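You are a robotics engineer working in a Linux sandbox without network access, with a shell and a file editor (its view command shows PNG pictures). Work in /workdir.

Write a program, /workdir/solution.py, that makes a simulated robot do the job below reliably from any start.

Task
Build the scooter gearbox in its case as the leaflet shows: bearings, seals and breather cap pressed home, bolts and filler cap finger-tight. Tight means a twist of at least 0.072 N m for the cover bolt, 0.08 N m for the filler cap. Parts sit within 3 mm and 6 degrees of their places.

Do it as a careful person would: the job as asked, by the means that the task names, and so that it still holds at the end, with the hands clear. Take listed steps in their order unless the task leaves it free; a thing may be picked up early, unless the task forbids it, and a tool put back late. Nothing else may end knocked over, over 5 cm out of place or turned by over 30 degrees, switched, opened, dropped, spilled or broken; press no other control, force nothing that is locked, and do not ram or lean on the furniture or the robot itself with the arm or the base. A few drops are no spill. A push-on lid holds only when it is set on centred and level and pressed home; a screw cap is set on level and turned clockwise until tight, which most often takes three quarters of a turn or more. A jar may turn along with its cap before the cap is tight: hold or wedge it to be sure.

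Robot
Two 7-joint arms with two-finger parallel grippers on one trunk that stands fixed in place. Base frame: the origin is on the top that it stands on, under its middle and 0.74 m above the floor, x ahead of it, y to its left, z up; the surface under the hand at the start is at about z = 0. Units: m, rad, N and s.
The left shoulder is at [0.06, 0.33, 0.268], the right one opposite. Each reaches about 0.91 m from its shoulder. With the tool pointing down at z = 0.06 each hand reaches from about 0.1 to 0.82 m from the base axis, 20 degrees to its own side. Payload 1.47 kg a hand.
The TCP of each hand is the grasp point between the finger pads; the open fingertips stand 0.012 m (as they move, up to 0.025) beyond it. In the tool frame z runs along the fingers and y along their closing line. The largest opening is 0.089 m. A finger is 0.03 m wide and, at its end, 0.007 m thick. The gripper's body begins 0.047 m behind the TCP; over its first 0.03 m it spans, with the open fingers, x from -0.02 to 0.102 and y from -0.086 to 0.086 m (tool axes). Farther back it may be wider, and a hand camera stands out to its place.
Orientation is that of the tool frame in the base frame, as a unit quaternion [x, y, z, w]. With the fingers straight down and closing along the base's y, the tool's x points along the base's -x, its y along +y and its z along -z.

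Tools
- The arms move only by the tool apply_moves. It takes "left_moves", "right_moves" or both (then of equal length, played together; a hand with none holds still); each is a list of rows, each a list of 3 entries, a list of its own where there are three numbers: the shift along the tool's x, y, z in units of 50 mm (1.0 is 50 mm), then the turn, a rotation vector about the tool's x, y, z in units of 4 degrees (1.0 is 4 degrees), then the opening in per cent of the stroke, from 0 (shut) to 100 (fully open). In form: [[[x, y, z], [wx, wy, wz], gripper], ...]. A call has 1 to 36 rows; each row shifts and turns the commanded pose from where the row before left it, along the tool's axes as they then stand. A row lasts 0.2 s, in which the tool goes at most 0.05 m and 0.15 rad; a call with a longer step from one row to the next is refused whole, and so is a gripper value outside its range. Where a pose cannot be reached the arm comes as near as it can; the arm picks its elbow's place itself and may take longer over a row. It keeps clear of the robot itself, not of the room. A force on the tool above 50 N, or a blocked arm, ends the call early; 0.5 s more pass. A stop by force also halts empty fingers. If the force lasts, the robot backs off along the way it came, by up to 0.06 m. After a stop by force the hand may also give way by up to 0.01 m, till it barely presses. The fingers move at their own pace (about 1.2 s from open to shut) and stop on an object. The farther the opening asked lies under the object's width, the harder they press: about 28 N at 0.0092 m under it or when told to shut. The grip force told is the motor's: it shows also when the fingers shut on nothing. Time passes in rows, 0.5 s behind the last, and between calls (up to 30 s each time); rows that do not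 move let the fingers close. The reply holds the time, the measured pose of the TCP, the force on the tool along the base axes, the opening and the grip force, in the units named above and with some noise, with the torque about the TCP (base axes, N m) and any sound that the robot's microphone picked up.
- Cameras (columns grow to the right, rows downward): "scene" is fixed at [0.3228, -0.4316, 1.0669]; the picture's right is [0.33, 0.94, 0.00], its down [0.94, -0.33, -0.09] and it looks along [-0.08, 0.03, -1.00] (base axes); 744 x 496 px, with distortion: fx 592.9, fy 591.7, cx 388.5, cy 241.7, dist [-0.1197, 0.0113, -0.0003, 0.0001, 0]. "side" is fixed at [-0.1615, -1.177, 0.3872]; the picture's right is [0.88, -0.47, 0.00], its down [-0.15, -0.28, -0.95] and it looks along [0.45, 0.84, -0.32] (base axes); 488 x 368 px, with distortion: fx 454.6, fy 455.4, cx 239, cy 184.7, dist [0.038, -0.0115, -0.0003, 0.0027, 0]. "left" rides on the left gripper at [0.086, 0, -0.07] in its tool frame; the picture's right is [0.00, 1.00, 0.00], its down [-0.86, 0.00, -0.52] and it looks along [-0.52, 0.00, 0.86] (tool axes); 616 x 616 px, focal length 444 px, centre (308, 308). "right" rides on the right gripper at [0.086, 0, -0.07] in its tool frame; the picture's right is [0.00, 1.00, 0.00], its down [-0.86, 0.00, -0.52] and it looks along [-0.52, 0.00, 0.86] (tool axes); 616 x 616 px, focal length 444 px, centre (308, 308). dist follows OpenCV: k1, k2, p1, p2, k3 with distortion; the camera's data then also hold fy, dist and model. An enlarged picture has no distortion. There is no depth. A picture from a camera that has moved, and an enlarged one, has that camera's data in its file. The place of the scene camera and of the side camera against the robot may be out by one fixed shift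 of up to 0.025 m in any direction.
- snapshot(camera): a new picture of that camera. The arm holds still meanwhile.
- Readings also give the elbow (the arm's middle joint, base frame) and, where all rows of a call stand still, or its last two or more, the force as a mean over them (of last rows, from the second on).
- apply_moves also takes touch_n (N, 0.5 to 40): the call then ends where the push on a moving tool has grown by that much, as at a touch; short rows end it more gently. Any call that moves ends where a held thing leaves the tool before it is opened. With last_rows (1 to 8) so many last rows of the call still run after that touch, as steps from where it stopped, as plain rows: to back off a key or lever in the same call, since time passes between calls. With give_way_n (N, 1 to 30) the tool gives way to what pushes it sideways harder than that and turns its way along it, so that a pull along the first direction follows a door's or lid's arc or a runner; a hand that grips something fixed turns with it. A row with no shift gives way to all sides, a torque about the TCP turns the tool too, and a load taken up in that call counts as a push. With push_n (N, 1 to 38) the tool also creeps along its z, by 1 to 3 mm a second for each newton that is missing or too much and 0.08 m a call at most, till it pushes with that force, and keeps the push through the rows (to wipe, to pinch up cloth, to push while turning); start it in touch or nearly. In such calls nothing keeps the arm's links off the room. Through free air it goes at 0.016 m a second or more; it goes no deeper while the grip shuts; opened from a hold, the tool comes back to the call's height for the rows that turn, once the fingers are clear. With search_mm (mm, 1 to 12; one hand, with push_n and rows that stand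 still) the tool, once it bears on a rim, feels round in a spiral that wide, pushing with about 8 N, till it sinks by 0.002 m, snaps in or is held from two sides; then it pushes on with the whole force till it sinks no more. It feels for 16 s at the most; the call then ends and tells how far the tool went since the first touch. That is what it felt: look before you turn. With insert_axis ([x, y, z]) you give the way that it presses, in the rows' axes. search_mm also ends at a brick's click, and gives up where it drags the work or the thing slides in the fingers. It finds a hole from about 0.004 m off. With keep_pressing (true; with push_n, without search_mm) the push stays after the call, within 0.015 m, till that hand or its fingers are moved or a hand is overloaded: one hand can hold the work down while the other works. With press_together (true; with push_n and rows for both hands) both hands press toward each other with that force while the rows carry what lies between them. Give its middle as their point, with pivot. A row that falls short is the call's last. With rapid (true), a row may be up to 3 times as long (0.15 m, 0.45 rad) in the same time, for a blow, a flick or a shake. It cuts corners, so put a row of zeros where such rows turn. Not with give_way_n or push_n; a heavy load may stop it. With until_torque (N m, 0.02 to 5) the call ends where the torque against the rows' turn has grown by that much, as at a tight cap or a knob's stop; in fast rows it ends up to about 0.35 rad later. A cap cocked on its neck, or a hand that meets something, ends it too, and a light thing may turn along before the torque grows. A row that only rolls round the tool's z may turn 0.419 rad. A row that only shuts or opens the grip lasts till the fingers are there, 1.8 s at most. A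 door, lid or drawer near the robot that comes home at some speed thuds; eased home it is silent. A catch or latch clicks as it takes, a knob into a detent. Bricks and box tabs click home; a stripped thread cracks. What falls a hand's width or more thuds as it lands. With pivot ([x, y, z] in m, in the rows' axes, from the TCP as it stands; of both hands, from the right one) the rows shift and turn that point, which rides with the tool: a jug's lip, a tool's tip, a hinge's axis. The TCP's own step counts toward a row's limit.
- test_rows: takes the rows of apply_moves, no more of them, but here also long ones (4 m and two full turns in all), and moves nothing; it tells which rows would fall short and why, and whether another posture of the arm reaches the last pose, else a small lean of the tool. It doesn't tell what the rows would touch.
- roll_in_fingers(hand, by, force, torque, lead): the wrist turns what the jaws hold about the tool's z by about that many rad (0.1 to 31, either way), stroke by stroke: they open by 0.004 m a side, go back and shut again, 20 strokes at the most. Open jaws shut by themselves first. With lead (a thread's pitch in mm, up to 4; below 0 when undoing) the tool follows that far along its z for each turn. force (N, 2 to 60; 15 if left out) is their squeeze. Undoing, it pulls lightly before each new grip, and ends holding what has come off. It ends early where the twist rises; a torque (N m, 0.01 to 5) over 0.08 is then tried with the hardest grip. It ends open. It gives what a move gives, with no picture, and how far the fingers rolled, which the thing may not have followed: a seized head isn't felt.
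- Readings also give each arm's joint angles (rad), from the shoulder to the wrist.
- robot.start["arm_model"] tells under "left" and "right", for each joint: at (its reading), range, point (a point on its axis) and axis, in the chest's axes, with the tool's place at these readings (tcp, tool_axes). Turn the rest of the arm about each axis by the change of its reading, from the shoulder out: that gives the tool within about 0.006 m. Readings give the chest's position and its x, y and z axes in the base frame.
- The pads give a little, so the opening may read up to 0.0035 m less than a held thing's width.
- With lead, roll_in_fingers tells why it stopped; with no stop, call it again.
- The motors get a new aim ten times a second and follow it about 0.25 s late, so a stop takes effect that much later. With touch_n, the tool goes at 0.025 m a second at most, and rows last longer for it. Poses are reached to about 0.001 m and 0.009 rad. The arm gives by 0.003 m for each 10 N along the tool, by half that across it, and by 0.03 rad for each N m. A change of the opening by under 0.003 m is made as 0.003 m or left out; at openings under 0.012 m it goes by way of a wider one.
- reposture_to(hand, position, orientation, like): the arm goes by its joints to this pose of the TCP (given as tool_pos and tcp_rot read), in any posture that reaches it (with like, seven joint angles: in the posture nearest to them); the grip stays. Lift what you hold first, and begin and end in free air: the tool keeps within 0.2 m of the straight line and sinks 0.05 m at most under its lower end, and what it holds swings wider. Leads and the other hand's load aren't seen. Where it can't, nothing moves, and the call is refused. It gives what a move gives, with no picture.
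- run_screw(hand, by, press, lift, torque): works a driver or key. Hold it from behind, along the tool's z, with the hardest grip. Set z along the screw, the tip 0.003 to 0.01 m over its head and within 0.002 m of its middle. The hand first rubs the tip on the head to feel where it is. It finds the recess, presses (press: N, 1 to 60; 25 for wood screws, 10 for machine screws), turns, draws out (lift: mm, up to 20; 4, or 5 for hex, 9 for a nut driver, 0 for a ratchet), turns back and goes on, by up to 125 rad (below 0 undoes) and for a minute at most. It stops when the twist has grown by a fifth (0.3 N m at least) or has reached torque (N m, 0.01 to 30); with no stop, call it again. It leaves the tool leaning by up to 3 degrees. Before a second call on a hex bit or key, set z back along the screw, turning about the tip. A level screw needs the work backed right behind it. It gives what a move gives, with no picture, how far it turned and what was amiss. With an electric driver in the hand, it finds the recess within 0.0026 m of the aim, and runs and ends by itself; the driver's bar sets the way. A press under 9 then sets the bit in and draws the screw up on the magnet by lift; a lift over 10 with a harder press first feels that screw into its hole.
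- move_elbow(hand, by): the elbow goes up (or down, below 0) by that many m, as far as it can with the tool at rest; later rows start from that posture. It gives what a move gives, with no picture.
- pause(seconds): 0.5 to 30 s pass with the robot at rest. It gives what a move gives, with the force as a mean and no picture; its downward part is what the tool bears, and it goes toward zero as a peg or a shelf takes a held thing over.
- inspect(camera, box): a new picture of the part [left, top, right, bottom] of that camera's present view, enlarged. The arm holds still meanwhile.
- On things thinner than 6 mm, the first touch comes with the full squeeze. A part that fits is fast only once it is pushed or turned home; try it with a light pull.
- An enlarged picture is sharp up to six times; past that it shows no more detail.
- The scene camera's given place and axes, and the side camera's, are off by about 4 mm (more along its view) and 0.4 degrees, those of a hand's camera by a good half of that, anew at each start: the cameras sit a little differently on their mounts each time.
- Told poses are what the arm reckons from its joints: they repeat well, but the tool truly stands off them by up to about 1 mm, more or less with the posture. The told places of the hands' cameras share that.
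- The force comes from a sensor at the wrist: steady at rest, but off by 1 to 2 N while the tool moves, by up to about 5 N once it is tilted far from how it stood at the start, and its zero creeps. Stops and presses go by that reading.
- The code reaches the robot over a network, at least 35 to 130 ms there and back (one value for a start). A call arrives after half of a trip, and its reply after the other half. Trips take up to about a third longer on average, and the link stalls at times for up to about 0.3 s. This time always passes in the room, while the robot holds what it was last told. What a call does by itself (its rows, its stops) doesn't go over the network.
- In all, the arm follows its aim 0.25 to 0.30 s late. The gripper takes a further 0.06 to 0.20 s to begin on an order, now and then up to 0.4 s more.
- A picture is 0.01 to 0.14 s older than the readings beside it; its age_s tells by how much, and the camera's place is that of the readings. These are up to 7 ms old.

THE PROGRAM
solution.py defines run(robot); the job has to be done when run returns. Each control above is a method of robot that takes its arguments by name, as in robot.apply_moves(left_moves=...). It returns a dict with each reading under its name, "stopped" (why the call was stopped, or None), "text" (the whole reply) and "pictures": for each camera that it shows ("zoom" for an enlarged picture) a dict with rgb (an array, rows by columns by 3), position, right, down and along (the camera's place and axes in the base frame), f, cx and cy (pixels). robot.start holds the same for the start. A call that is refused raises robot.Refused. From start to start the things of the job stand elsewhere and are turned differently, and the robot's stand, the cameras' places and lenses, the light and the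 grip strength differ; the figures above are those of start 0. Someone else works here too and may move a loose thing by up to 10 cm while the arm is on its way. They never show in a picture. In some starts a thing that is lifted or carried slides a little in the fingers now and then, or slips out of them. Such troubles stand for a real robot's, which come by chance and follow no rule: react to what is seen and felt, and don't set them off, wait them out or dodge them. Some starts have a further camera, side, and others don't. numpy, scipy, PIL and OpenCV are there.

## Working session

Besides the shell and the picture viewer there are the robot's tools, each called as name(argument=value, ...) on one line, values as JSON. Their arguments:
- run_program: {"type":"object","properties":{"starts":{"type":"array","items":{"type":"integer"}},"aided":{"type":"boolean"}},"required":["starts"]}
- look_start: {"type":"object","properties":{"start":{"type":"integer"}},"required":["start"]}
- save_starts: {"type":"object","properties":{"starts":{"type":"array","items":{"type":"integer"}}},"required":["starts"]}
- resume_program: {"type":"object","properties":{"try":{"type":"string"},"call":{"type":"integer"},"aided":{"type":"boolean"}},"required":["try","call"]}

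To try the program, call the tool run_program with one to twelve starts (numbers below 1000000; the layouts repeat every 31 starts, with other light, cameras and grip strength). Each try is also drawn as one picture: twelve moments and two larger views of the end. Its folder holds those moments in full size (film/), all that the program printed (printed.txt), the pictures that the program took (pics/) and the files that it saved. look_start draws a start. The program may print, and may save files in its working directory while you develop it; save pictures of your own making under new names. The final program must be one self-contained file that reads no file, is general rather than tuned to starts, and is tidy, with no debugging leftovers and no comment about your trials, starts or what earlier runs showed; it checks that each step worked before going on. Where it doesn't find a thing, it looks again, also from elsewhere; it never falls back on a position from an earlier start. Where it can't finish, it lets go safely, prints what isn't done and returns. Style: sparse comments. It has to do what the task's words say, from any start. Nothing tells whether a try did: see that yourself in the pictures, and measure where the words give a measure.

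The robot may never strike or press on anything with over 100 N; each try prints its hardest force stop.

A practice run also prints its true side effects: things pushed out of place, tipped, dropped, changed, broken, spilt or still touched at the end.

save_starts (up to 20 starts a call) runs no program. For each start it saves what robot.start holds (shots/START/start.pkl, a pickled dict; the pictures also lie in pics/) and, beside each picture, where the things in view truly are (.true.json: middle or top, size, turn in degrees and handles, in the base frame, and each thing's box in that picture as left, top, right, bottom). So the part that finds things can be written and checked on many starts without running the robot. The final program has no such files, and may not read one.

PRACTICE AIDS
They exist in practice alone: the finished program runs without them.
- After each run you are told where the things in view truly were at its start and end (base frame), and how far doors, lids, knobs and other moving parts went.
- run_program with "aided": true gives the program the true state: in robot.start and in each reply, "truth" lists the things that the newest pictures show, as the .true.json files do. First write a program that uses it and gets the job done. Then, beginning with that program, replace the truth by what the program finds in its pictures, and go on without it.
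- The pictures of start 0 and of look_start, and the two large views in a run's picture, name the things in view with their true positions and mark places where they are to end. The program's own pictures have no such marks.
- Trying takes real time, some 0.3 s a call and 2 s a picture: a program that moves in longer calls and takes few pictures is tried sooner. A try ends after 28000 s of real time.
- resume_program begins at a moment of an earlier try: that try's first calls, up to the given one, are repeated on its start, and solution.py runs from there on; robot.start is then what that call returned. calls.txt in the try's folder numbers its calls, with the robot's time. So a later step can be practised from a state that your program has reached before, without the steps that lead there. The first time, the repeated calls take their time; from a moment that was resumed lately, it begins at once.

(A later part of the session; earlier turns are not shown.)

View /tmp/r.jpg

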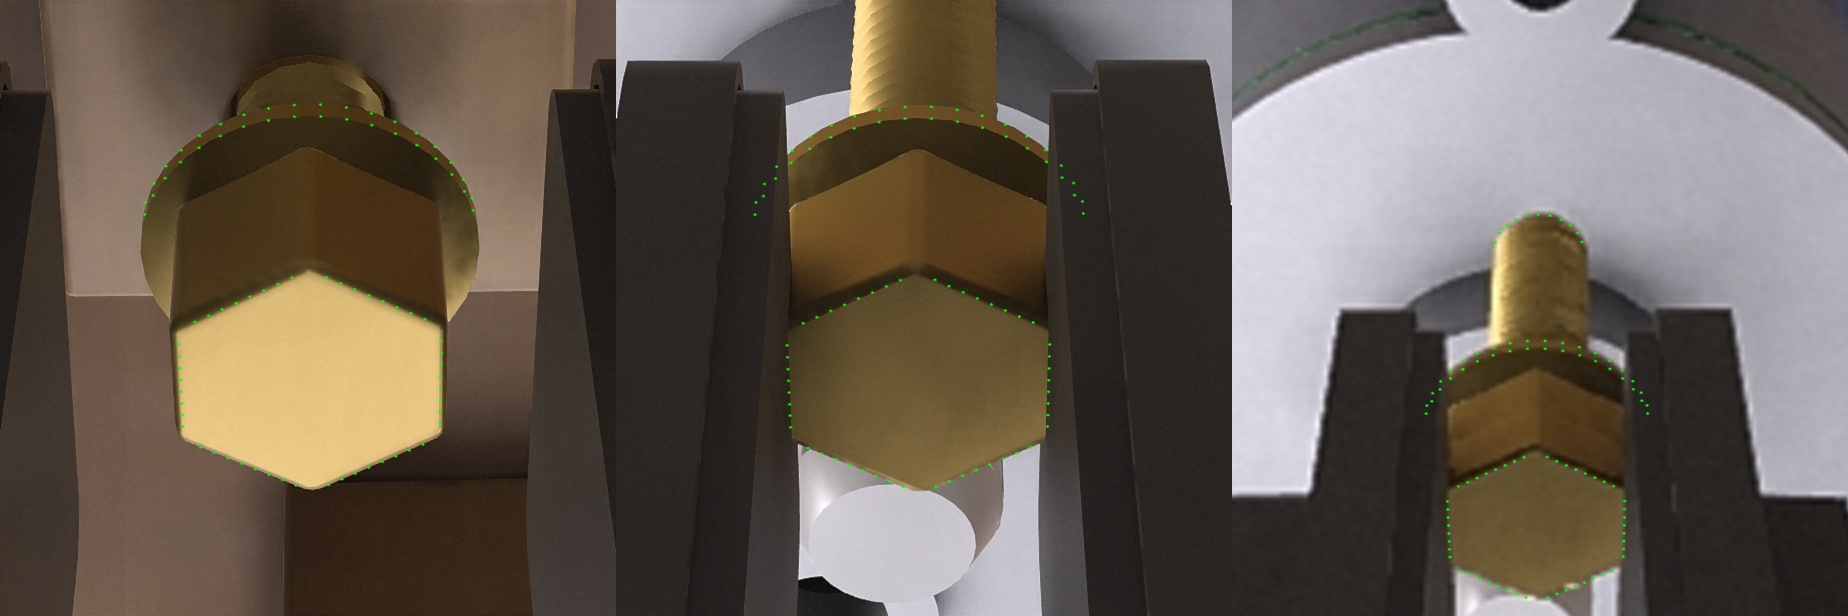

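```bash
cd /workdir && ls && wc -l src/* dev/* && cat src/a_head.py src/b_parts.py
```

```text
dev
pics
runs
shots
solution.py
src
start0
   70 src/a_head.py
  148 src/b_parts.py
  232 src/c_vision.py
  207 src/d_hand.py
  135 src/e_bench.py
  182 src/f_job.py
   88 src/z_dev.py
   77 dev/base0.py
   10 dev/build.py
    0 dev/case_fit.pkl
   32 dev/g1.py
   17 dev/g2.py
   13 dev/g3.py
   20 dev/g4.py
   62 dev/geo.py
   47 dev/m1.py
   44 dev/m2.py
   18 dev/m3.py
   15 dev/m4.py
   47 dev/m5.py
   23 dev/m6.py
    9 dev/mont.py
   57 dev/off.py
   21 dev/rect.py
    4 dev/show.sh
   16 dev/t1.py
   18 dev/t2.py
   28 dev/t3.py
   14 dev/t4.py
   26 dev/t5.py
 1680 total
"""Builds the scooter gearbox with the right hand, in the order of the leaflet.

Lengths are in mm and angles in rad. Poses are 4 x 4 matrices in the robot's base frame.
"""
from dataclasses import dataclass
from itertools import combinations, permutations, product

import cv2
import numpy as np
from scipy import ndimage
from scipy.optimize import least_squares
from scipy.spatial.transform import Rotation

DEG = np.pi / 180


class Trouble(Exception):
    """A step did not work this time."""


class GiveUp(Exception):
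    """The job cannot go on."""


# Poses

def pose(xyz=(0, 0, 0), turn=(0, 0, 0)):
    matrix = np.eye(4)
    matrix[:3, :3] = Rotation.from_rotvec(turn).as_matrix()
    matrix[:3, 3] = xyz
    return matrix


def level(x, y, z, yaw=0.0):
    return pose((x, y, z), (0, 0, yaw))


def upright(x, y, z, yaw, pitch=0.0):
    """Tool pose with the fingers down; the camera looks towards the bearing yaw."""
    return level(x, y, z, yaw) @ pose(turn=(0, np.pi - pitch, 0))


def carry(matrix, points):
    return np.asarray(points, float) @ matrix[:3, :3].T + matrix[:3, 3]


def inverse(matrix):
    return np.linalg.inv(matrix)


def turn_of(matrix):
    return Rotation.from_matrix(matrix[:3, :3]).as_rotvec()


def yaw_of(matrix):
    return np.arctan2(-matrix[0, 1], matrix[1, 1])


def tilt_of(matrix):
    return np.arccos(min(1.0, abs(matrix[2, 2])))


def wrap(angle, period=2 * np.pi):
    return (angle + period / 2) % period - period / 2


def distance(a, b):
    return float(np.hypot(a[0] - b[0], a[1] - b[1]))


# Shapes. An edge point is x, y, z, its outward normal, and the side from which it shows (0: any, 1: near, -1: far).

def circle(radius, z, x=0.0, y=0.0, side=0):
    angles = np.linspace(0, 2 * np.pi, int(np.clip(5 * radius, 24, 80)), endpoint=False)
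    c, s = np.cos(angles), np.sin(angles)
    return np.c_[x + radius * c, y + radius * s, z + 0 * c, c, s, side + 0 * c]


def rings(z, *radii):
    return np.vstack([circle(radius, z) for radius in radii])


def moved(edges, by):
    return np.c_[carry(by, edges[:, :3]), edges[:, 3:5] @ by[:2, :2].T, edges[:, 5]]


def repeated(edges, count):
    return np.vstack([moved(edges, level(0, 0, 0, 2 * np.pi * i / count)) for i in range(count)])


def straight(x, y_from, y_to, z):
    return np.linspace((x, y_from, z, 1, 0, 0), (x, y_to, z, 1, 0, 0), 8)


# The case, its gasket and its cover share one plan, with x towards the output shaft.
INPUT, COUNTER, OUTPUT = (-57.8, 0.0), (-7.6, 0.0), (46.6, 0.0)
BOLT_HOLES = ((87.55, 45.47), (-87.55, -35.33), (87.55, -45.47), (-87.55, 35.33))
DOWEL_HOLES = ((-17.87, 58.3), (44.5, -61.25))
NIPPLE, FILLER_HOLE = (6.35, 34.13), (8.4, -34.14)
CAVITY = ((INPUT, 32.5), (COUNTER, 46.3), (OUTPUT, 48.2))
WALL, LUG = 6.0, 11.0


def beyond_cavity(points):
    angles = np.linspace(0, 2 * np.pi, 180, endpoint=False)
    normals = np.c_[np.cos(angles), np.sin(angles)]
    support = np.max([normals @ centre + radius for centre, radius in CAVITY], 0)
    return (np.asarray(points)[..., :2] @ normals.T - support).max(-1)


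def contour(grown, z):
    """The cavity's outline, grown outwards."""
    corners = np.vstack([circle(radius + grown, 0, *centre)[:, :2] for centre, radius in CAVITY])
    hull = cv2.convexHull(corners.astype(np.float32))[:, 0].astype(float)
    loop = np.vstack([hull, hull[:1]])
    run = np.r_[0, np.cumsum(np.linalg.norm(np.diff(loop, axis=0), axis=1))]
    at = np.arange(0, run[-1], 2.5)
    x, y = (np.interp(at, run, loop[:, i]) for i in (0, 1))
    normal = np.c_[np.roll(y, -1) - np.roll(y, 1), np.roll(x, 1) - np.roll(x, -1)]
    return np.c_[x, y, z + 0 * x, normal / np.linalg.norm(normal, axis=1, keepdims=True), 0 * x]


def flange(z, bolt_radius, dowel_radius, hollow):
    outer = contour(WALL, z)
    edges = [contour(0, z)] if hollow else []
    for centre in BOLT_HOLES + DOWEL_HOLES:
        lug = circle(LUG, z, *centre)
        outer = outer[np.linalg.norm(outer[:, :2] - centre, axis=1) > LUG + 1]
        edges += [lug[beyond_cavity(lug) > WALL + 1],
                  circle(bolt_radius if centre in BOLT_HOLES else dowel_radius, z, *centre)]
    return np.vstack(edges + [outer])


# Tints as log(red / green) and log(green / blue) with their spreads, then brightness against the surroundings.
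TINTS = {
    "table": (0.24, 0.26, 0.10, 0.20, 0.0, 9.0),
    "wood": (0.23, 0.35, 0.13, 0.20, 0.0, 9.0),
    "grey": (0.04, 0.02, 0.12, 0.18, 0.0, 9.0),
    "bright": (0.04, 0.03, 0.13, 0.20, 0.9, 9.0),
    "dark": (0.03, 0.0, 0.12, 0.18, 0.0, 0.95),
    "hole": (0.17, 0.14, 0.18, 0.24, 0.0, 1.0),
    "blue": (-0.32, -0.42, 0.25, 0.25, 0.0, 9.0),
    "red": (0.78, 0.10, 0.22, 0.15, 0.0, 9.0),
    "brown": (0.47, 0.17, 0.12, 0.13, 0.0, 9.0),
    "orange": (0.58, 0.73, 0.20, 0.30, 0.0, 9.0),
    "yellow": (0.18, 0.64, 0.16, 0.20, 0.0, 9.0),
    "green": (-0.34, 0.27, 0.20, 0.20, 0.0, 9.0),
}


@dataclass(frozen=True, eq=False)
class Kind:
    """A kind of part; its frame lies in the middle of its top face.

    It is searched for by its rims and by the tints at its probes, and measured by its edges, which repeat
    with the period. It lies raised above the table if it comes on a stand.
    """
    name: str
    height: float
    radius: float
    rims: np.ndarray
    probes: tuple
    edges: np.ndarray
    period: float = 0.0
    raised: float = 0.0

    @property
    def top(self):
        return self.height + self.raised


def ring_part(name, height, radius, radii, *probes):
    probes = [(tint, circle(at, 0)) for tint, at in probes] + [("table", circle(radius + 5, -height / 2))]
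    return Kind(name, height, radius, rings(0, *radii), tuple(probes), rings(0, *radii))


def shaft(name, height, radius, face, *steps):
    probes = (("bright", circle(3.0, 0)), ("grey", circle(radius - 2, 24 - height, side=1)),
              ("wood", circle(17, 10 - height, side=1)))
    edges = np.vstack([circle(face, 0)] + [circle(*step, side=1) for step in steps])
    return Kind(name, height, radius, circle(face, 0), probes, edges, raised=6)


def gear(name, height, radius, hub, recess, hole, raised):
    probes = (("grey", circle(hub[-1] - 2.5, 0)), ("grey", circle(recess[0] + 2, recess[1])))
    edges = np.vstack([rings(0, *hub), repeated(circle(*hole), 6)])
    return Kind(name, height, radius, np.vstack([rings(0, *hub), circle(*recess)]), probes, edges, 60 * DEG, raised)


def flange_part(name, height, holes, hollow, tint, raised=0.0, more=np.zeros((0, 6))):
    edges = flange(0, *holes, hollow)
    return Kind(name, height, 105, edges, ((tint, contour(3, 0)),), np.vstack([edges, more]), 360 * DEG, raised)


LARGE_BEARING = ring_part("large bearing", 12, 20, (9.16, 11.16, 17.34, 19.06), ("dark", 14.2), ("bright", 10.2))
MEDIUM_BEARING = ring_part("medium bearing", 11, 17.5, (8.16, 10.16, 14.86, 16.58), ("blue", 12.5))
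SMALL_BEARING = ring_part("small bearing", 10, 16, (6.7, 8.66, 13.38, 15.04), ("red", 11))
DOWEL = ring_part("dowel", 18, 6, (3.94, 5.14), ("bright", 4.6), ("hole", 1.5))
OUTPUT_SEAL = ring_part("output seal", 9, 16, (8.6, 15.24), ("dark", 10.2), ("dark", 13.5))
INPUT_SEAL = ring_part("input seal", 9, 13, (7.76, 12.12), ("brown", 10))
BREATHER = ring_part("breather cap", 15, 7.4, (5.5, 7.2), ("dark", 1.5), ("dark", 4.6))
FILLER = ring_part("filler cap", 21, 12.5, (11.9,), ("orange", 3), ("orange", 9))
OUTPUT_SHAFT = shaft("output shaft", 92, 12, 6.22, (9.75, -68), (12, -68), (12, -84))
INPUT_SHAFT = shaft("input shaft", 82, 10.5, 5.54, (7.35, -57))
COUNTERSHAFT = gear("countershaft", 52, 39, (5.56,), (31.9, -31), (4.88, -33.7, 22.0), 6)
FINAL_GEAR = gear("final gear", 22, 43, (9.87, 15.02), (34.85, -10), (5.93, -12.55, 24.95), 0)
WASHER = Kind("thrust washer", 2, 13, rings(0, 7.7, 13), (("yellow", circle(10.3, 0)), ("hole", circle(3, 0))),
              rings(0, 7.7, 13), raised=14)
RAILS = repeated(np.vstack([straight(x, side * 13, side * 19, -2) for x in (7, 11.2) for side in (1, -1)]), 2)
BOLT = Kind("bolt", 36, 8.5, circle(6.8, 0), (("yellow", circle(4, 0)), ("yellow", circle(7, -9))),
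            np.vstack([repeated(straight(6.5, -3, 3, 0), 6), circle(8.5, -11, side=1)]), 60 * DEG)
CASE = flange_part("case", 63.7, (4.05, 6.06), True, "grey")
GASKET = flange_part("gasket", 1.2, (4.5, 6.3), True, "green", 12)
COVER = flange_part("cover", 6, (4.48, 6.24), False, "grey", more=np.vstack(
    [circle(radius, 12, *centre) for centre, radii in ((INPUT, (13.17, 18.1)), (OUTPUT, (16.19, 21.12)))
     for radius in radii] + [circle(6.08, 3, *FILLER_HOLE)]))
```

```bash
cd /workdir && cat src/c_vision.py src/d_hand.py
```

```text
# Vision

LENS = np.array([86.0, 0.0, -70.0])
LENS_AXES = np.array([[0, -0.8546, -0.5193], [1, 0, 0], [0, -0.5193, 0.8546]])
FOCAL, PIXELS = 444.0, 616


def sample(image, uv):
    uv = uv.astype(np.float32)
    return cv2.remap(image, uv[..., 0], uv[..., 1], cv2.INTER_LINEAR, borderMode=cv2.BORDER_REPLICATE)


def gradients(image, blur):
    """Slopes of each colour channel as parts of the local brightness."""
    smooth = cv2.GaussianBlur(image, (0, 0), blur)
    light = 8 * (cv2.GaussianBlur(image, (0, 0), 3).mean(2, keepdims=True) + 25)
    return cv2.Sobel(smooth, cv2.CV_32F, 1, 0) / light, cv2.Sobel(smooth, cv2.CV_32F, 0, 1) / light


class View:
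    """A picture of the hand camera. The mount, shared by all views, corrects the camera's told place."""

    def __init__(self, picture, tool, mount):
        self.rgb = np.asarray(picture["rgb"], np.float32)
        axes = np.stack([picture[k] for k in ("right", "down", "along")], 1)
        self.told = pose(1000 * np.asarray(picture["position"]), turn_of(axes))
        self.f = picture["f"]
        self.centre = np.array([picture["cx"], picture["cy"]]) - 0.5
        self.tool = tool
        self.mount = mount
        self.smooth = cv2.GaussianBlur(self.rgb, (0, 0), 0.7)
        self.slopes = gradients(self.rgb, 1.0)

    @property
    def camera(self):
        return self.told @ self.mount

    def project(self, points):
        local = carry(inverse(self.camera), points)
        return self.centre + self.f * local[..., :2] / np.maximum(local[..., 2:], 1.0)

    def shows(self, uv, margin=3):
        return (uv > margin).all(-1) & (uv < np.array(self.rgb.shape[1::-1]) - 1 - margin).all(-1)

    def grain(self, point):
        """Size of a pixel at a point."""
        return carry(inverse(self.camera), point)[2] / self.f

    def foot(self, height):
        """Where the middle of the picture meets a level plane."""
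        camera = self.camera
        ray = camera[:3, :3] @ np.r_[(np.array(self.rgb.shape[1::-1]) / 2 - self.centre) / self.f, 1]
        return camera[:3, 3] + ray * (height - camera[2, 3]) / ray[2]

    def sighted(self, edges, place):
        """The edge points that can show in this picture: places, outward normals and pixels."""
        points = carry(place, edges[:, :3])
        outward = edges[:, 3:5] @ place[:3, :2].T
        uv = self.project(points)
        sight = self.camera[:3, 3] - points
        facing = (outward * sight).sum(1) / np.linalg.norm(sight, axis=1)
        seen = self.shows(uv) & ((edges[:, 5] == 0) | (facing * edges[:, 5] > 0.08))
        return points[seen], outward[seen], uv[seen]

    def colours(self, probe, place):
        uv = self.sighted(probe, place)[2]
        return sample(self.smooth, uv[None])[0] + 2 if len(uv) else np.zeros((0, 3))

    def tinted(self, kind, place):
        """How well the colours at a place suit a kind of part, from 0 to 1."""
        around = self.colours(circle(kind.radius + 5, -kind.height / 2), place)
        light = np.median(around.mean(1)) if len(around) else self.smooth.mean()
        shares = []
        for tint, probe in kind.probes:
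            colours = self.colours(probe, place)
            if len(colours) < 4:
                return 0.0
            a, b, spread_a, spread_b, darkest, brightest = TINTS[tint]
            off = (np.log(colours[:, :2] / colours[:, 1:]) - (a, b)) / (spread_a, spread_b)
            lit = colours.mean(1) / light
            shares.append(np.mean((lit > darkest) * (lit < brightest) / (1 + (off ** 2).sum(1) ** 3)))
        return float(np.prod(np.clip(np.array(shares) / 0.7, 0, 1)))

    def match(self, edges, place, reach):
        """For each edge point in sight: its place, its normal in the picture, how far off the nearest edge is."""
        points, outward, uv = self.sighted(edges, place)
        if not len(points):
            return points, uv, np.zeros(0), np.zeros(0)
        along = self.project(points + 0.1 * np.cross(place[:3, 2], outward)) - uv
        normal = along[:, ::-1] * (1, -1) / np.linalg.norm(along, axis=1, keepdims=True)
        window = max(1.5, reach / self.grain(points.mean(0)))
        steps = np.arange(-np.ceil(window + 1), np.ceil(window + 1) + 0.1, 0.5)
        probes = uv[:, None] + steps[:, None] * normal[:, None]
        gx, gy = (sample(slope, probes) for slope in self.slopes)
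        nx, ny = normal.T[:, :, None, None]
        across = np.linalg.norm(gx * nx + gy * ny, axis=2)
        askew = np.linalg.norm(gy * nx - gx * ny, axis=2)
        before, here, after = across[:, :-2], across[:, 1:-1], across[:, 2:]
        peak = (here > before) & (here >= after) & (here > 0.012) & (here > 2 * askew[:, 1:-1])
        merit = peak * np.sqrt(here) * np.exp(-(steps[1:-1] / window) ** 2)
        pick = np.arange(len(points)), merit.argmax(1)
        a, b, c = before[pick], here[pick], after[pick]
        offset = steps[1:-1][pick[1]] + 0.25 * (a - c) / np.minimum(a - 2 * b + c, -1e-9)
        found = merit[pick] > 0
        return points, normal, np.where(found, offset, 0), found * b / (b + 0.02)


class Plan:
    """A view redrawn on the xy plane of a frame, with the directions of its edges."""

    def __init__(self, view, frame, half, step):
        self.frame, self.step = frame, step
        self.middle = int(half / step)
        axis = np.arange(-self.middle, self.middle + 1) * step
        x, y = np.meshgrid(axis, axis)
        self.points = carry(frame, np.stack([x, y, 0 * x], -1))
        uv = view.project(self.points)
        self.valid = view.shows(uv)
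        coarse = step / view.grain(frame[:3, 3])
        source = cv2.GaussianBlur(view.rgb, (0, 0), coarse / 2) if coarse > 1.3 else view.rgb
        self.rgb = sample(source, uv)
        gx, gy = gradients(self.rgb, 0.7)
        doubled = ((gx + 1j * gy) ** 2).sum(2) * self.valid
        self.directions = (doubled / (abs(doubled) + 0.025 ** 2)).astype(np.complex64)

    def response(self, edges):
        """How well the edges fit, from 0 to 1, with their origin at each cell."""
        cells = edges[:, :2] / self.step
        half = int(abs(cells).max()) + 2
        kernel = np.zeros((2 * half + 1, 2 * half + 1), np.complex64)
        column, row = (np.round(cells).astype(int) + half).T
        np.add.at(kernel, (row, column), (edges[:, 3] + 1j * edges[:, 4]) ** 2 / len(edges))
        return sum(cv2.filter2D(part(self.directions).copy(), -1, part(kernel).copy(), borderType=cv2.BORDER_CONSTANT)
                   for part in (np.real, np.imag))

    def agreement(self, edges):
        """How well edges given in the plan's frame fit, from 0 to 1."""
        column, row = np.clip(np.round(edges[:, :2] / self.step).astype(int) + self.middle, 0, 2 * self.middle).T
        fits = (self.directions[row, column] * (edges[:, 3] - 1j * edges[:, 4]) ** 2).real
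        return float(fits.sum() / max(self.valid[row, column].sum(), 0.6 * len(edges)))

    def peaks(self, score, least, apart, count):
        tops = (score > least) & (score == ndimage.maximum_filter(score, 2 * int(apart / self.step) + 1))
        cells = np.argwhere(tops)[np.argsort(-score[tops])[:count]]
        return [(float(score[tuple(cell)]), tuple(cell)) for cell in cells]

    def frame_at(self, cell):
        return self.frame @ level((cell[1] - self.middle) * self.step, (cell[0] - self.middle) * self.step, 0)


def best_turn(view, edges, place, period):
    """Turns a pose about its axis to where the edges fit best; gives how well they do, and the pose."""
    count = int(period * np.linalg.norm(edges[:, :2], axis=1).max()) + 3
    places = [place @ level(0, 0, 0, period * i / count) for i in range(count)]
    return max(((float(np.mean([0, *view.match(edges, turned, 0.7)[3]])), turned) for turned in places),
               key=lambda entry: entry[0])


def search_round(view, kind, centre, half):
    """Likely poses of a round part whose top lies on the xy plane of the frame centre."""
    step = max(0.7 * view.grain(centre[:3, 3]), half / 350, 0.2)
    heights = np.unique(kind.rims[:, 2])
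    plans = [Plan(view, centre @ level(0, 0, z), half + kind.radius, step) for z in heights]
    scores = np.mean([plan.response(kind.rims[kind.rims[:, 2] == z]) for plan, z in zip(plans, heights)], 0)
    guesses = [(score, plans[-1].frame_at(cell)) for score, cell in plans[-1].peaks(scores, 0.3, 4, 80)]
    if kind.period:
        return [best_turn(view, kind.edges, place, kind.period) for _, place in guesses if view.tinted(kind, place) > 0.4]
    return guesses


def search_flange(view, kind, centre, half):
    """Likely poses of the case, gasket or cover, from pairs of holes."""
    plan = Plan(view, centre, half + kind.radius, 0.7)
    lugs = np.max([plan.response(circle(radius, 0)) for radius in (4.2, 6.1)], 0) + plan.response(circle(LUG, 0))
    found = [(cell[1] - plan.middle + 1j * (cell[0] - plan.middle)) * plan.step for _, cell in plan.peaks(lugs, 0.7, 8, 20)]
    holes = [complex(*hole) for hole in BOLT_HOLES + DOWEL_HOLES]
    guesses = []
    for (p, q), (a, b) in product(combinations(found, 2), permutations(holes, 2)):
        if abs(abs(q - p) / abs(b - a) - 1) < 0.04:
            yaw = np.angle((q - p) / (b - a))
            origin = (p + q - (a + b) * np.exp(1j * yaw)) / 2
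            guesses.append(centre @ level(origin.real, origin.imag, 0, yaw))
    guesses.sort(key=lambda guess: -plan.agreement(moved(kind.rims, inverse(centre) @ guess)))
    fitted = [fit([view], kind.edges, guess, (3, 3, 4, 0.01, 0.01, 0.03), (3, 1.5)) for guess in guesses[:2]]
    return [(share, place) for place, share in fitted]


def search(view, kind, centre=None, half=190):
    """The poses at which a part shows in a view, with scores from 0 to 1, the best first."""
    centre = level(*view.foot(kind.top)) if centre is None else centre
    guesses = (search_flange if kind.period > np.pi else search_round)(view, kind, centre, half)
    scored = [(score * view.tinted(kind, place), place) for score, place in guesses]
    return sorted((entry for entry in scored if entry[0] > 0.3), key=lambda entry: -entry[0])


def fit(views, edges, start, spread, reaches=(1.0, 0.5, 0.25), mount_spread=None):
    """Moves a thing's edges onto those in the views; gives its pose and the share of edges that were found.

    spread tells how far the pose may be from start: along, then about, the thing's own axes.
    With mount_spread the camera's mount is fitted as well; its turns are about the tool's axes.
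    """
    spreads = np.r_[spread, mount_spread if mount_spread is not None else []]
    mount = views[0].mount
    first_mount = mount.copy()
    change = np.zeros(len(spreads))
    place = start
    for reach in np.repeat(reaches, 3):
        rows, targets, hits = [np.diag(1 / spreads)], [-change / spreads], []
        for view in views:
            points, normal, offset, weight = view.match(edges, place, reach)
            camera = view.camera
            local = carry(inverse(camera), points)
            grain = local[:, 2] / view.f
            pull = np.c_[normal, -(normal * local[:, :2]).sum(1) / local[:, 2]]
            world = pull @ camera[:3, :3].T
            slope = np.c_[world @ start[:3, :3], np.cross(points - place[:3, 3], world) @ start[:3, :3]]
            if mount_spread is not None:
                slope = np.c_[slope, -pull, -np.cross(local, pull) @ LENS_AXES.T]
            miss = offset * grain
            noise = np.maximum(0.06, 0.5 * grain)
            trust = np.sqrt(weight / (1 + (miss / np.maximum(0.5 * reach, 0.6 * grain)) ** 2) ** 2) / noise
            rows.append(slope * trust[:, None])
            targets.append(miss * trust)
            hits.append((weight > 0) & (abs(miss) < np.maximum(0.15, 0.9 * grain)))
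        change += np.linalg.lstsq(np.vstack(rows), np.concatenate(targets), rcond=None)[0]
        place = start @ pose(change[:3], change[3:6])
        if mount_spread is not None:
            mount[:] = first_mount @ pose(change[6:9], change[9:] @ LENS_AXES)
    hits = np.concatenate(hits)
    return place, float(hits.sum() / max(len(hits), 20))


# The arm

STROKE = 88.8
SHOULDER = np.array([60.0, -330.0, 268.0])
FLIPPING_PLACE = upright(260, -430, 250, 90 * DEG)
GIVE = np.array([0.14, 0.14, 0.3])  # mm for each N


def tip_reach(opening):
    """How far the fingertips stand beyond the TCP."""
    return float(np.interp(opening, (0, 13, 27, 40, 53, 71, 89), (24.2, 24.8, 24.8, 24.0, 22.5, 18.2, 12.1)))


def bearing_of(point):
    return np.arctan2(point[1] - SHOULDER[1], point[0] - SHOULDER[0])


def cramped(point):
    """Whether the elbow would have to fold past its end for the TCP to reach a point, unless the wrist is flipped."""
    return bool(np.hypot(distance(point, SHOULDER) - 76, point[2] + 247 - SHOULDER[2]) < 143)


def wrist_angle(point, yaw, flipped):
    return wrap(bearing_of(point) + (0.75 if flipped else np.pi) - yaw)


def off_the_base(tool):
    """A pose moved out from the arm's base so far that the hand can turn freely."""
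    out = tool[:2, 3] - SHOULDER[:2]
    return pose((*out * max(215 / np.linalg.norm(out) - 1, 0), 0)) @ tool


class Arm:
    def __init__(self, start, side):
        self.model = model = start["arm_model"][side]
        self.chest = pose(1000 * np.asarray(start["chest position"]))
        self.tool = pose(1000 * np.asarray(model["tcp"]), turn_of(np.transpose(model["tool_axes"])))
        self.limits = np.transpose(model["range"])[:, :6] + [[0.05], [-0.05]]

    def forward(self, joints):
        chain = self.chest
        for at, point, axis, angle in zip(self.model["at"], self.model["point"], self.model["axis"], joints):
            pivot = 1000 * np.asarray(point)
            chain = chain @ pose(pivot, np.asarray(axis) * (angle - at)) @ pose(-pivot)
        return chain @ self.tool

    def posture(self, tool, flipped):
        """Joint angles for a tool pose, with the elbow up."""
        seed = np.array([0.8, -0.5, -0.6, 2.5, 2.7, -1] if flipped else [0, -0.5, 0, 2.5, 0, 1])
        seed[0] += bearing_of(tool[:3, 3])

        def misfit(joints):
            error = inverse(tool) @ self.forward([*joints, 0])
            return np.r_[error[:3, 3], 200 * (error[:3, 2] - (0, 0, 1)), (joints - seed) * (0.3, 0.3, 3, 0.3, 6, 0.3)]

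        joints = least_squares(misfit, seed, bounds=self.limits, ftol=1e-3).x
        return np.r_[joints, yaw_of(inverse(self.forward([*joints, 0])) @ tool)]


class Hand:
    def __init__(self, robot, side):
        self.robot, self.side = robot, side
        self.reply = robot.start
        self.asked = STROKE
        self.arm = Arm(robot.start, side) if 'arm_model' in robot.start else dev_arm(side)
        self.mount = np.eye(4)
        self.lens = None
        self.aim = self.pose
        self.snapped = False

    def reading(self, name):
        return np.asarray(self.reply[f"{self.side}_{name}"], float)

    @property
    def pose(self):
        return pose(1000 * self.reading("tool_pos"), Rotation.from_quat(self.reading("tcp_rot")).as_rotvec())

    @property
    def xyz(self):
        return self.pose[:3, 3]

    @property
    def opening(self):
        return 1000 * float(self.reading("opening"))

    @property
    def tips(self):
        """Height of the fingertips."""
        return self.xyz[2] - tip_reach(self.opening)

    @property
    def force(self):
        return self.reading("force")

    @property
    def flipped(self):
        return bool(abs(self.reading("joint angles")[4]) > np.pi / 2)

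    def use(self, control, **arguments):
        """Calls a control; gives the reason if it was stopped."""
        self.reply = getattr(self.robot, control)(**arguments)
        self.snapped |= any(line.startswith("heard") and "snap" in line for line in self.reply["text"].splitlines())
        return self.reply["stopped"]

    def follow(self, path, **options):
        """Takes the commanded pose through a list of poses, one for each row."""
        grip = float(np.clip(100 * self.asked / STROKE, 0, 100))
        for first in range(0, len(path), 36):
            poses = [self.aim] + list(path[first:first + 36])
            steps = [inverse(a) @ b for a, b in zip(poses, poses[1:])]
            rows = [[list(np.round(step[:3, 3] / 50, 6)), list(np.round(turn_of(step) / (4 * DEG), 6)), grip]
                    for step in steps]
            stopped = self.use("apply_moves", **{f"{self.side}_moves": rows}, **options)
            self.aim = poses[-1]
            if stopped or "push_n" in options:
                self.aim = min(poses, key=lambda p: np.linalg.norm(p[:3, 3] - self.xyz)
                               + 50 * np.linalg.norm(turn_of(inverse(p) @ self.pose))).copy()
                self.aim[2, 3] = self.xyz[2] - GIVE[2] * self.force[2] * ("push_n" in options)
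            error = inverse(self.aim) @ self.pose
            note("err", self.xyz - self.aim[:3, 3], self.aim[:3, :3] @ turn_of(error) / DEG)
            if np.linalg.norm(self.force) < 3 and np.linalg.norm([*error[:3, 3], *(100 * turn_of(error))]) > 2.5:
                self.aim = self.pose
            if stopped:
                return stopped
        return None

    def stay(self, rows, **options):
        return self.follow([self.aim] * rows, **options)

    def line(self, target, step=40.0, rest=0, **options):
        shift, turn = target[:3, 3] - self.aim[:3, 3], turn_of(inverse(self.aim) @ target)
        count = int(max(np.linalg.norm(shift) / step, np.linalg.norm(turn) / 0.14)) + 1
        path = [pose(shift * i / count) @ self.aim @ pose(turn=turn * i / count) for i in range(1, count + 1)]
        return self.follow(path + [target] * rest, **options)

    def shift(self, x=0.0, y=0.0, z=0.0, **options):
        return self.line(pose((x, y, z)) @ self.aim, **options)

    def rise_to(self, height, **options):
        if self.aim[2, 3] < height - 1:
            return self.shift(z=height - self.aim[2, 3], **options)
        return None

    def grip(self, opening):
        self.asked = opening
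        self.stay(2)

    def bear_down(self, force):
        """Builds up a straight push, cancelling the side force that the arm's give brings."""
        for _ in range(8):
            wanting = force - self.force[2]
            if wanting < 1.5 or self.shift(*GIVE * (*self.force[:2], -min(wanting + 1, 13)), step=1.5):
                break

    def ease(self):
        """Takes the strain off the tool without moving it."""
        if np.linalg.norm(self.aim[:3, 3] - self.xyz) > 1.2:
            self.line(pose(self.xyz - self.aim[:3, 3]) @ self.aim, step=3)

    def swing(self, target, flipped):
        """Goes through free air by the joints, in stages if the robot finds no way in one."""
        for stages in (1, 4, 8):
            try:
                way = np.linspace(self.reading("joint angles"), self.arm.posture(target, flipped), stages + 1)[1:]
                for tool, joints in zip([*map(self.arm.forward, way[:-1]), target], way):
                    stopped = self.use("reposture_to", hand=self.side, position=list(tool[:3, 3] / 1000),
                                       orientation=list(Rotation.from_matrix(tool[:3, :3]).as_quat()), like=list(joints))
                    self.aim = self.pose if stopped else tool
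                    if stopped:
                        raise Trouble("the arm met something on its way")
                return
            except self.robot.Refused:
                continue
        self.line(target)

    def travel(self, target, flipped=False):
        if distance(self.xyz, SHOULDER) < 210:
            self.line(off_the_base(self.aim))
        if flipped != self.flipped:
            self.swing(FLIPPING_PLACE, self.flipped)
            self.swing(FLIPPING_PLACE, flipped)
        self.swing(off_the_base(target), flipped)
        if distance(target[:3, 3], SHOULDER) < 215:
            self.line(target)

    def view(self, box=None):
        """Takes a picture. Once the lens's place on the hand is known, the picture is tied to the last reading."""
        if box is None:
            picture = self.robot.snapshot(camera=self.side)["pictures"][self.side]
        else:
            picture = self.robot.inspect(camera=self.side, box=[int(v) for v in box])["pictures"]["zoom"]
        view = View(picture, self.pose, self.mount)
        if self.lens is not None:
            view.told = self.pose @ self.lens
        return view

    def view_of(self, points, margin):
        """An enlarged picture that takes in the points and a margin round them."""
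        local = (carry(inverse(self.pose), np.atleast_2d(points)) - LENS) @ LENS_AXES
        depth = np.maximum(local[:, 2:], 20)
        uv = PIXELS / 2 + FOCAL * local[:, :2] / depth
        low, high = (uv - FOCAL * margin / depth).min(0), (uv + FOCAL * margin / depth).max(0)
        size = int(np.clip((high - low).max(), PIXELS / 6 + 1, PIXELS))
        left, top = np.clip((low + high - size) / 2, 0, PIXELS - size).astype(int)
        return self.view((left, top, left + size, top + size))
```

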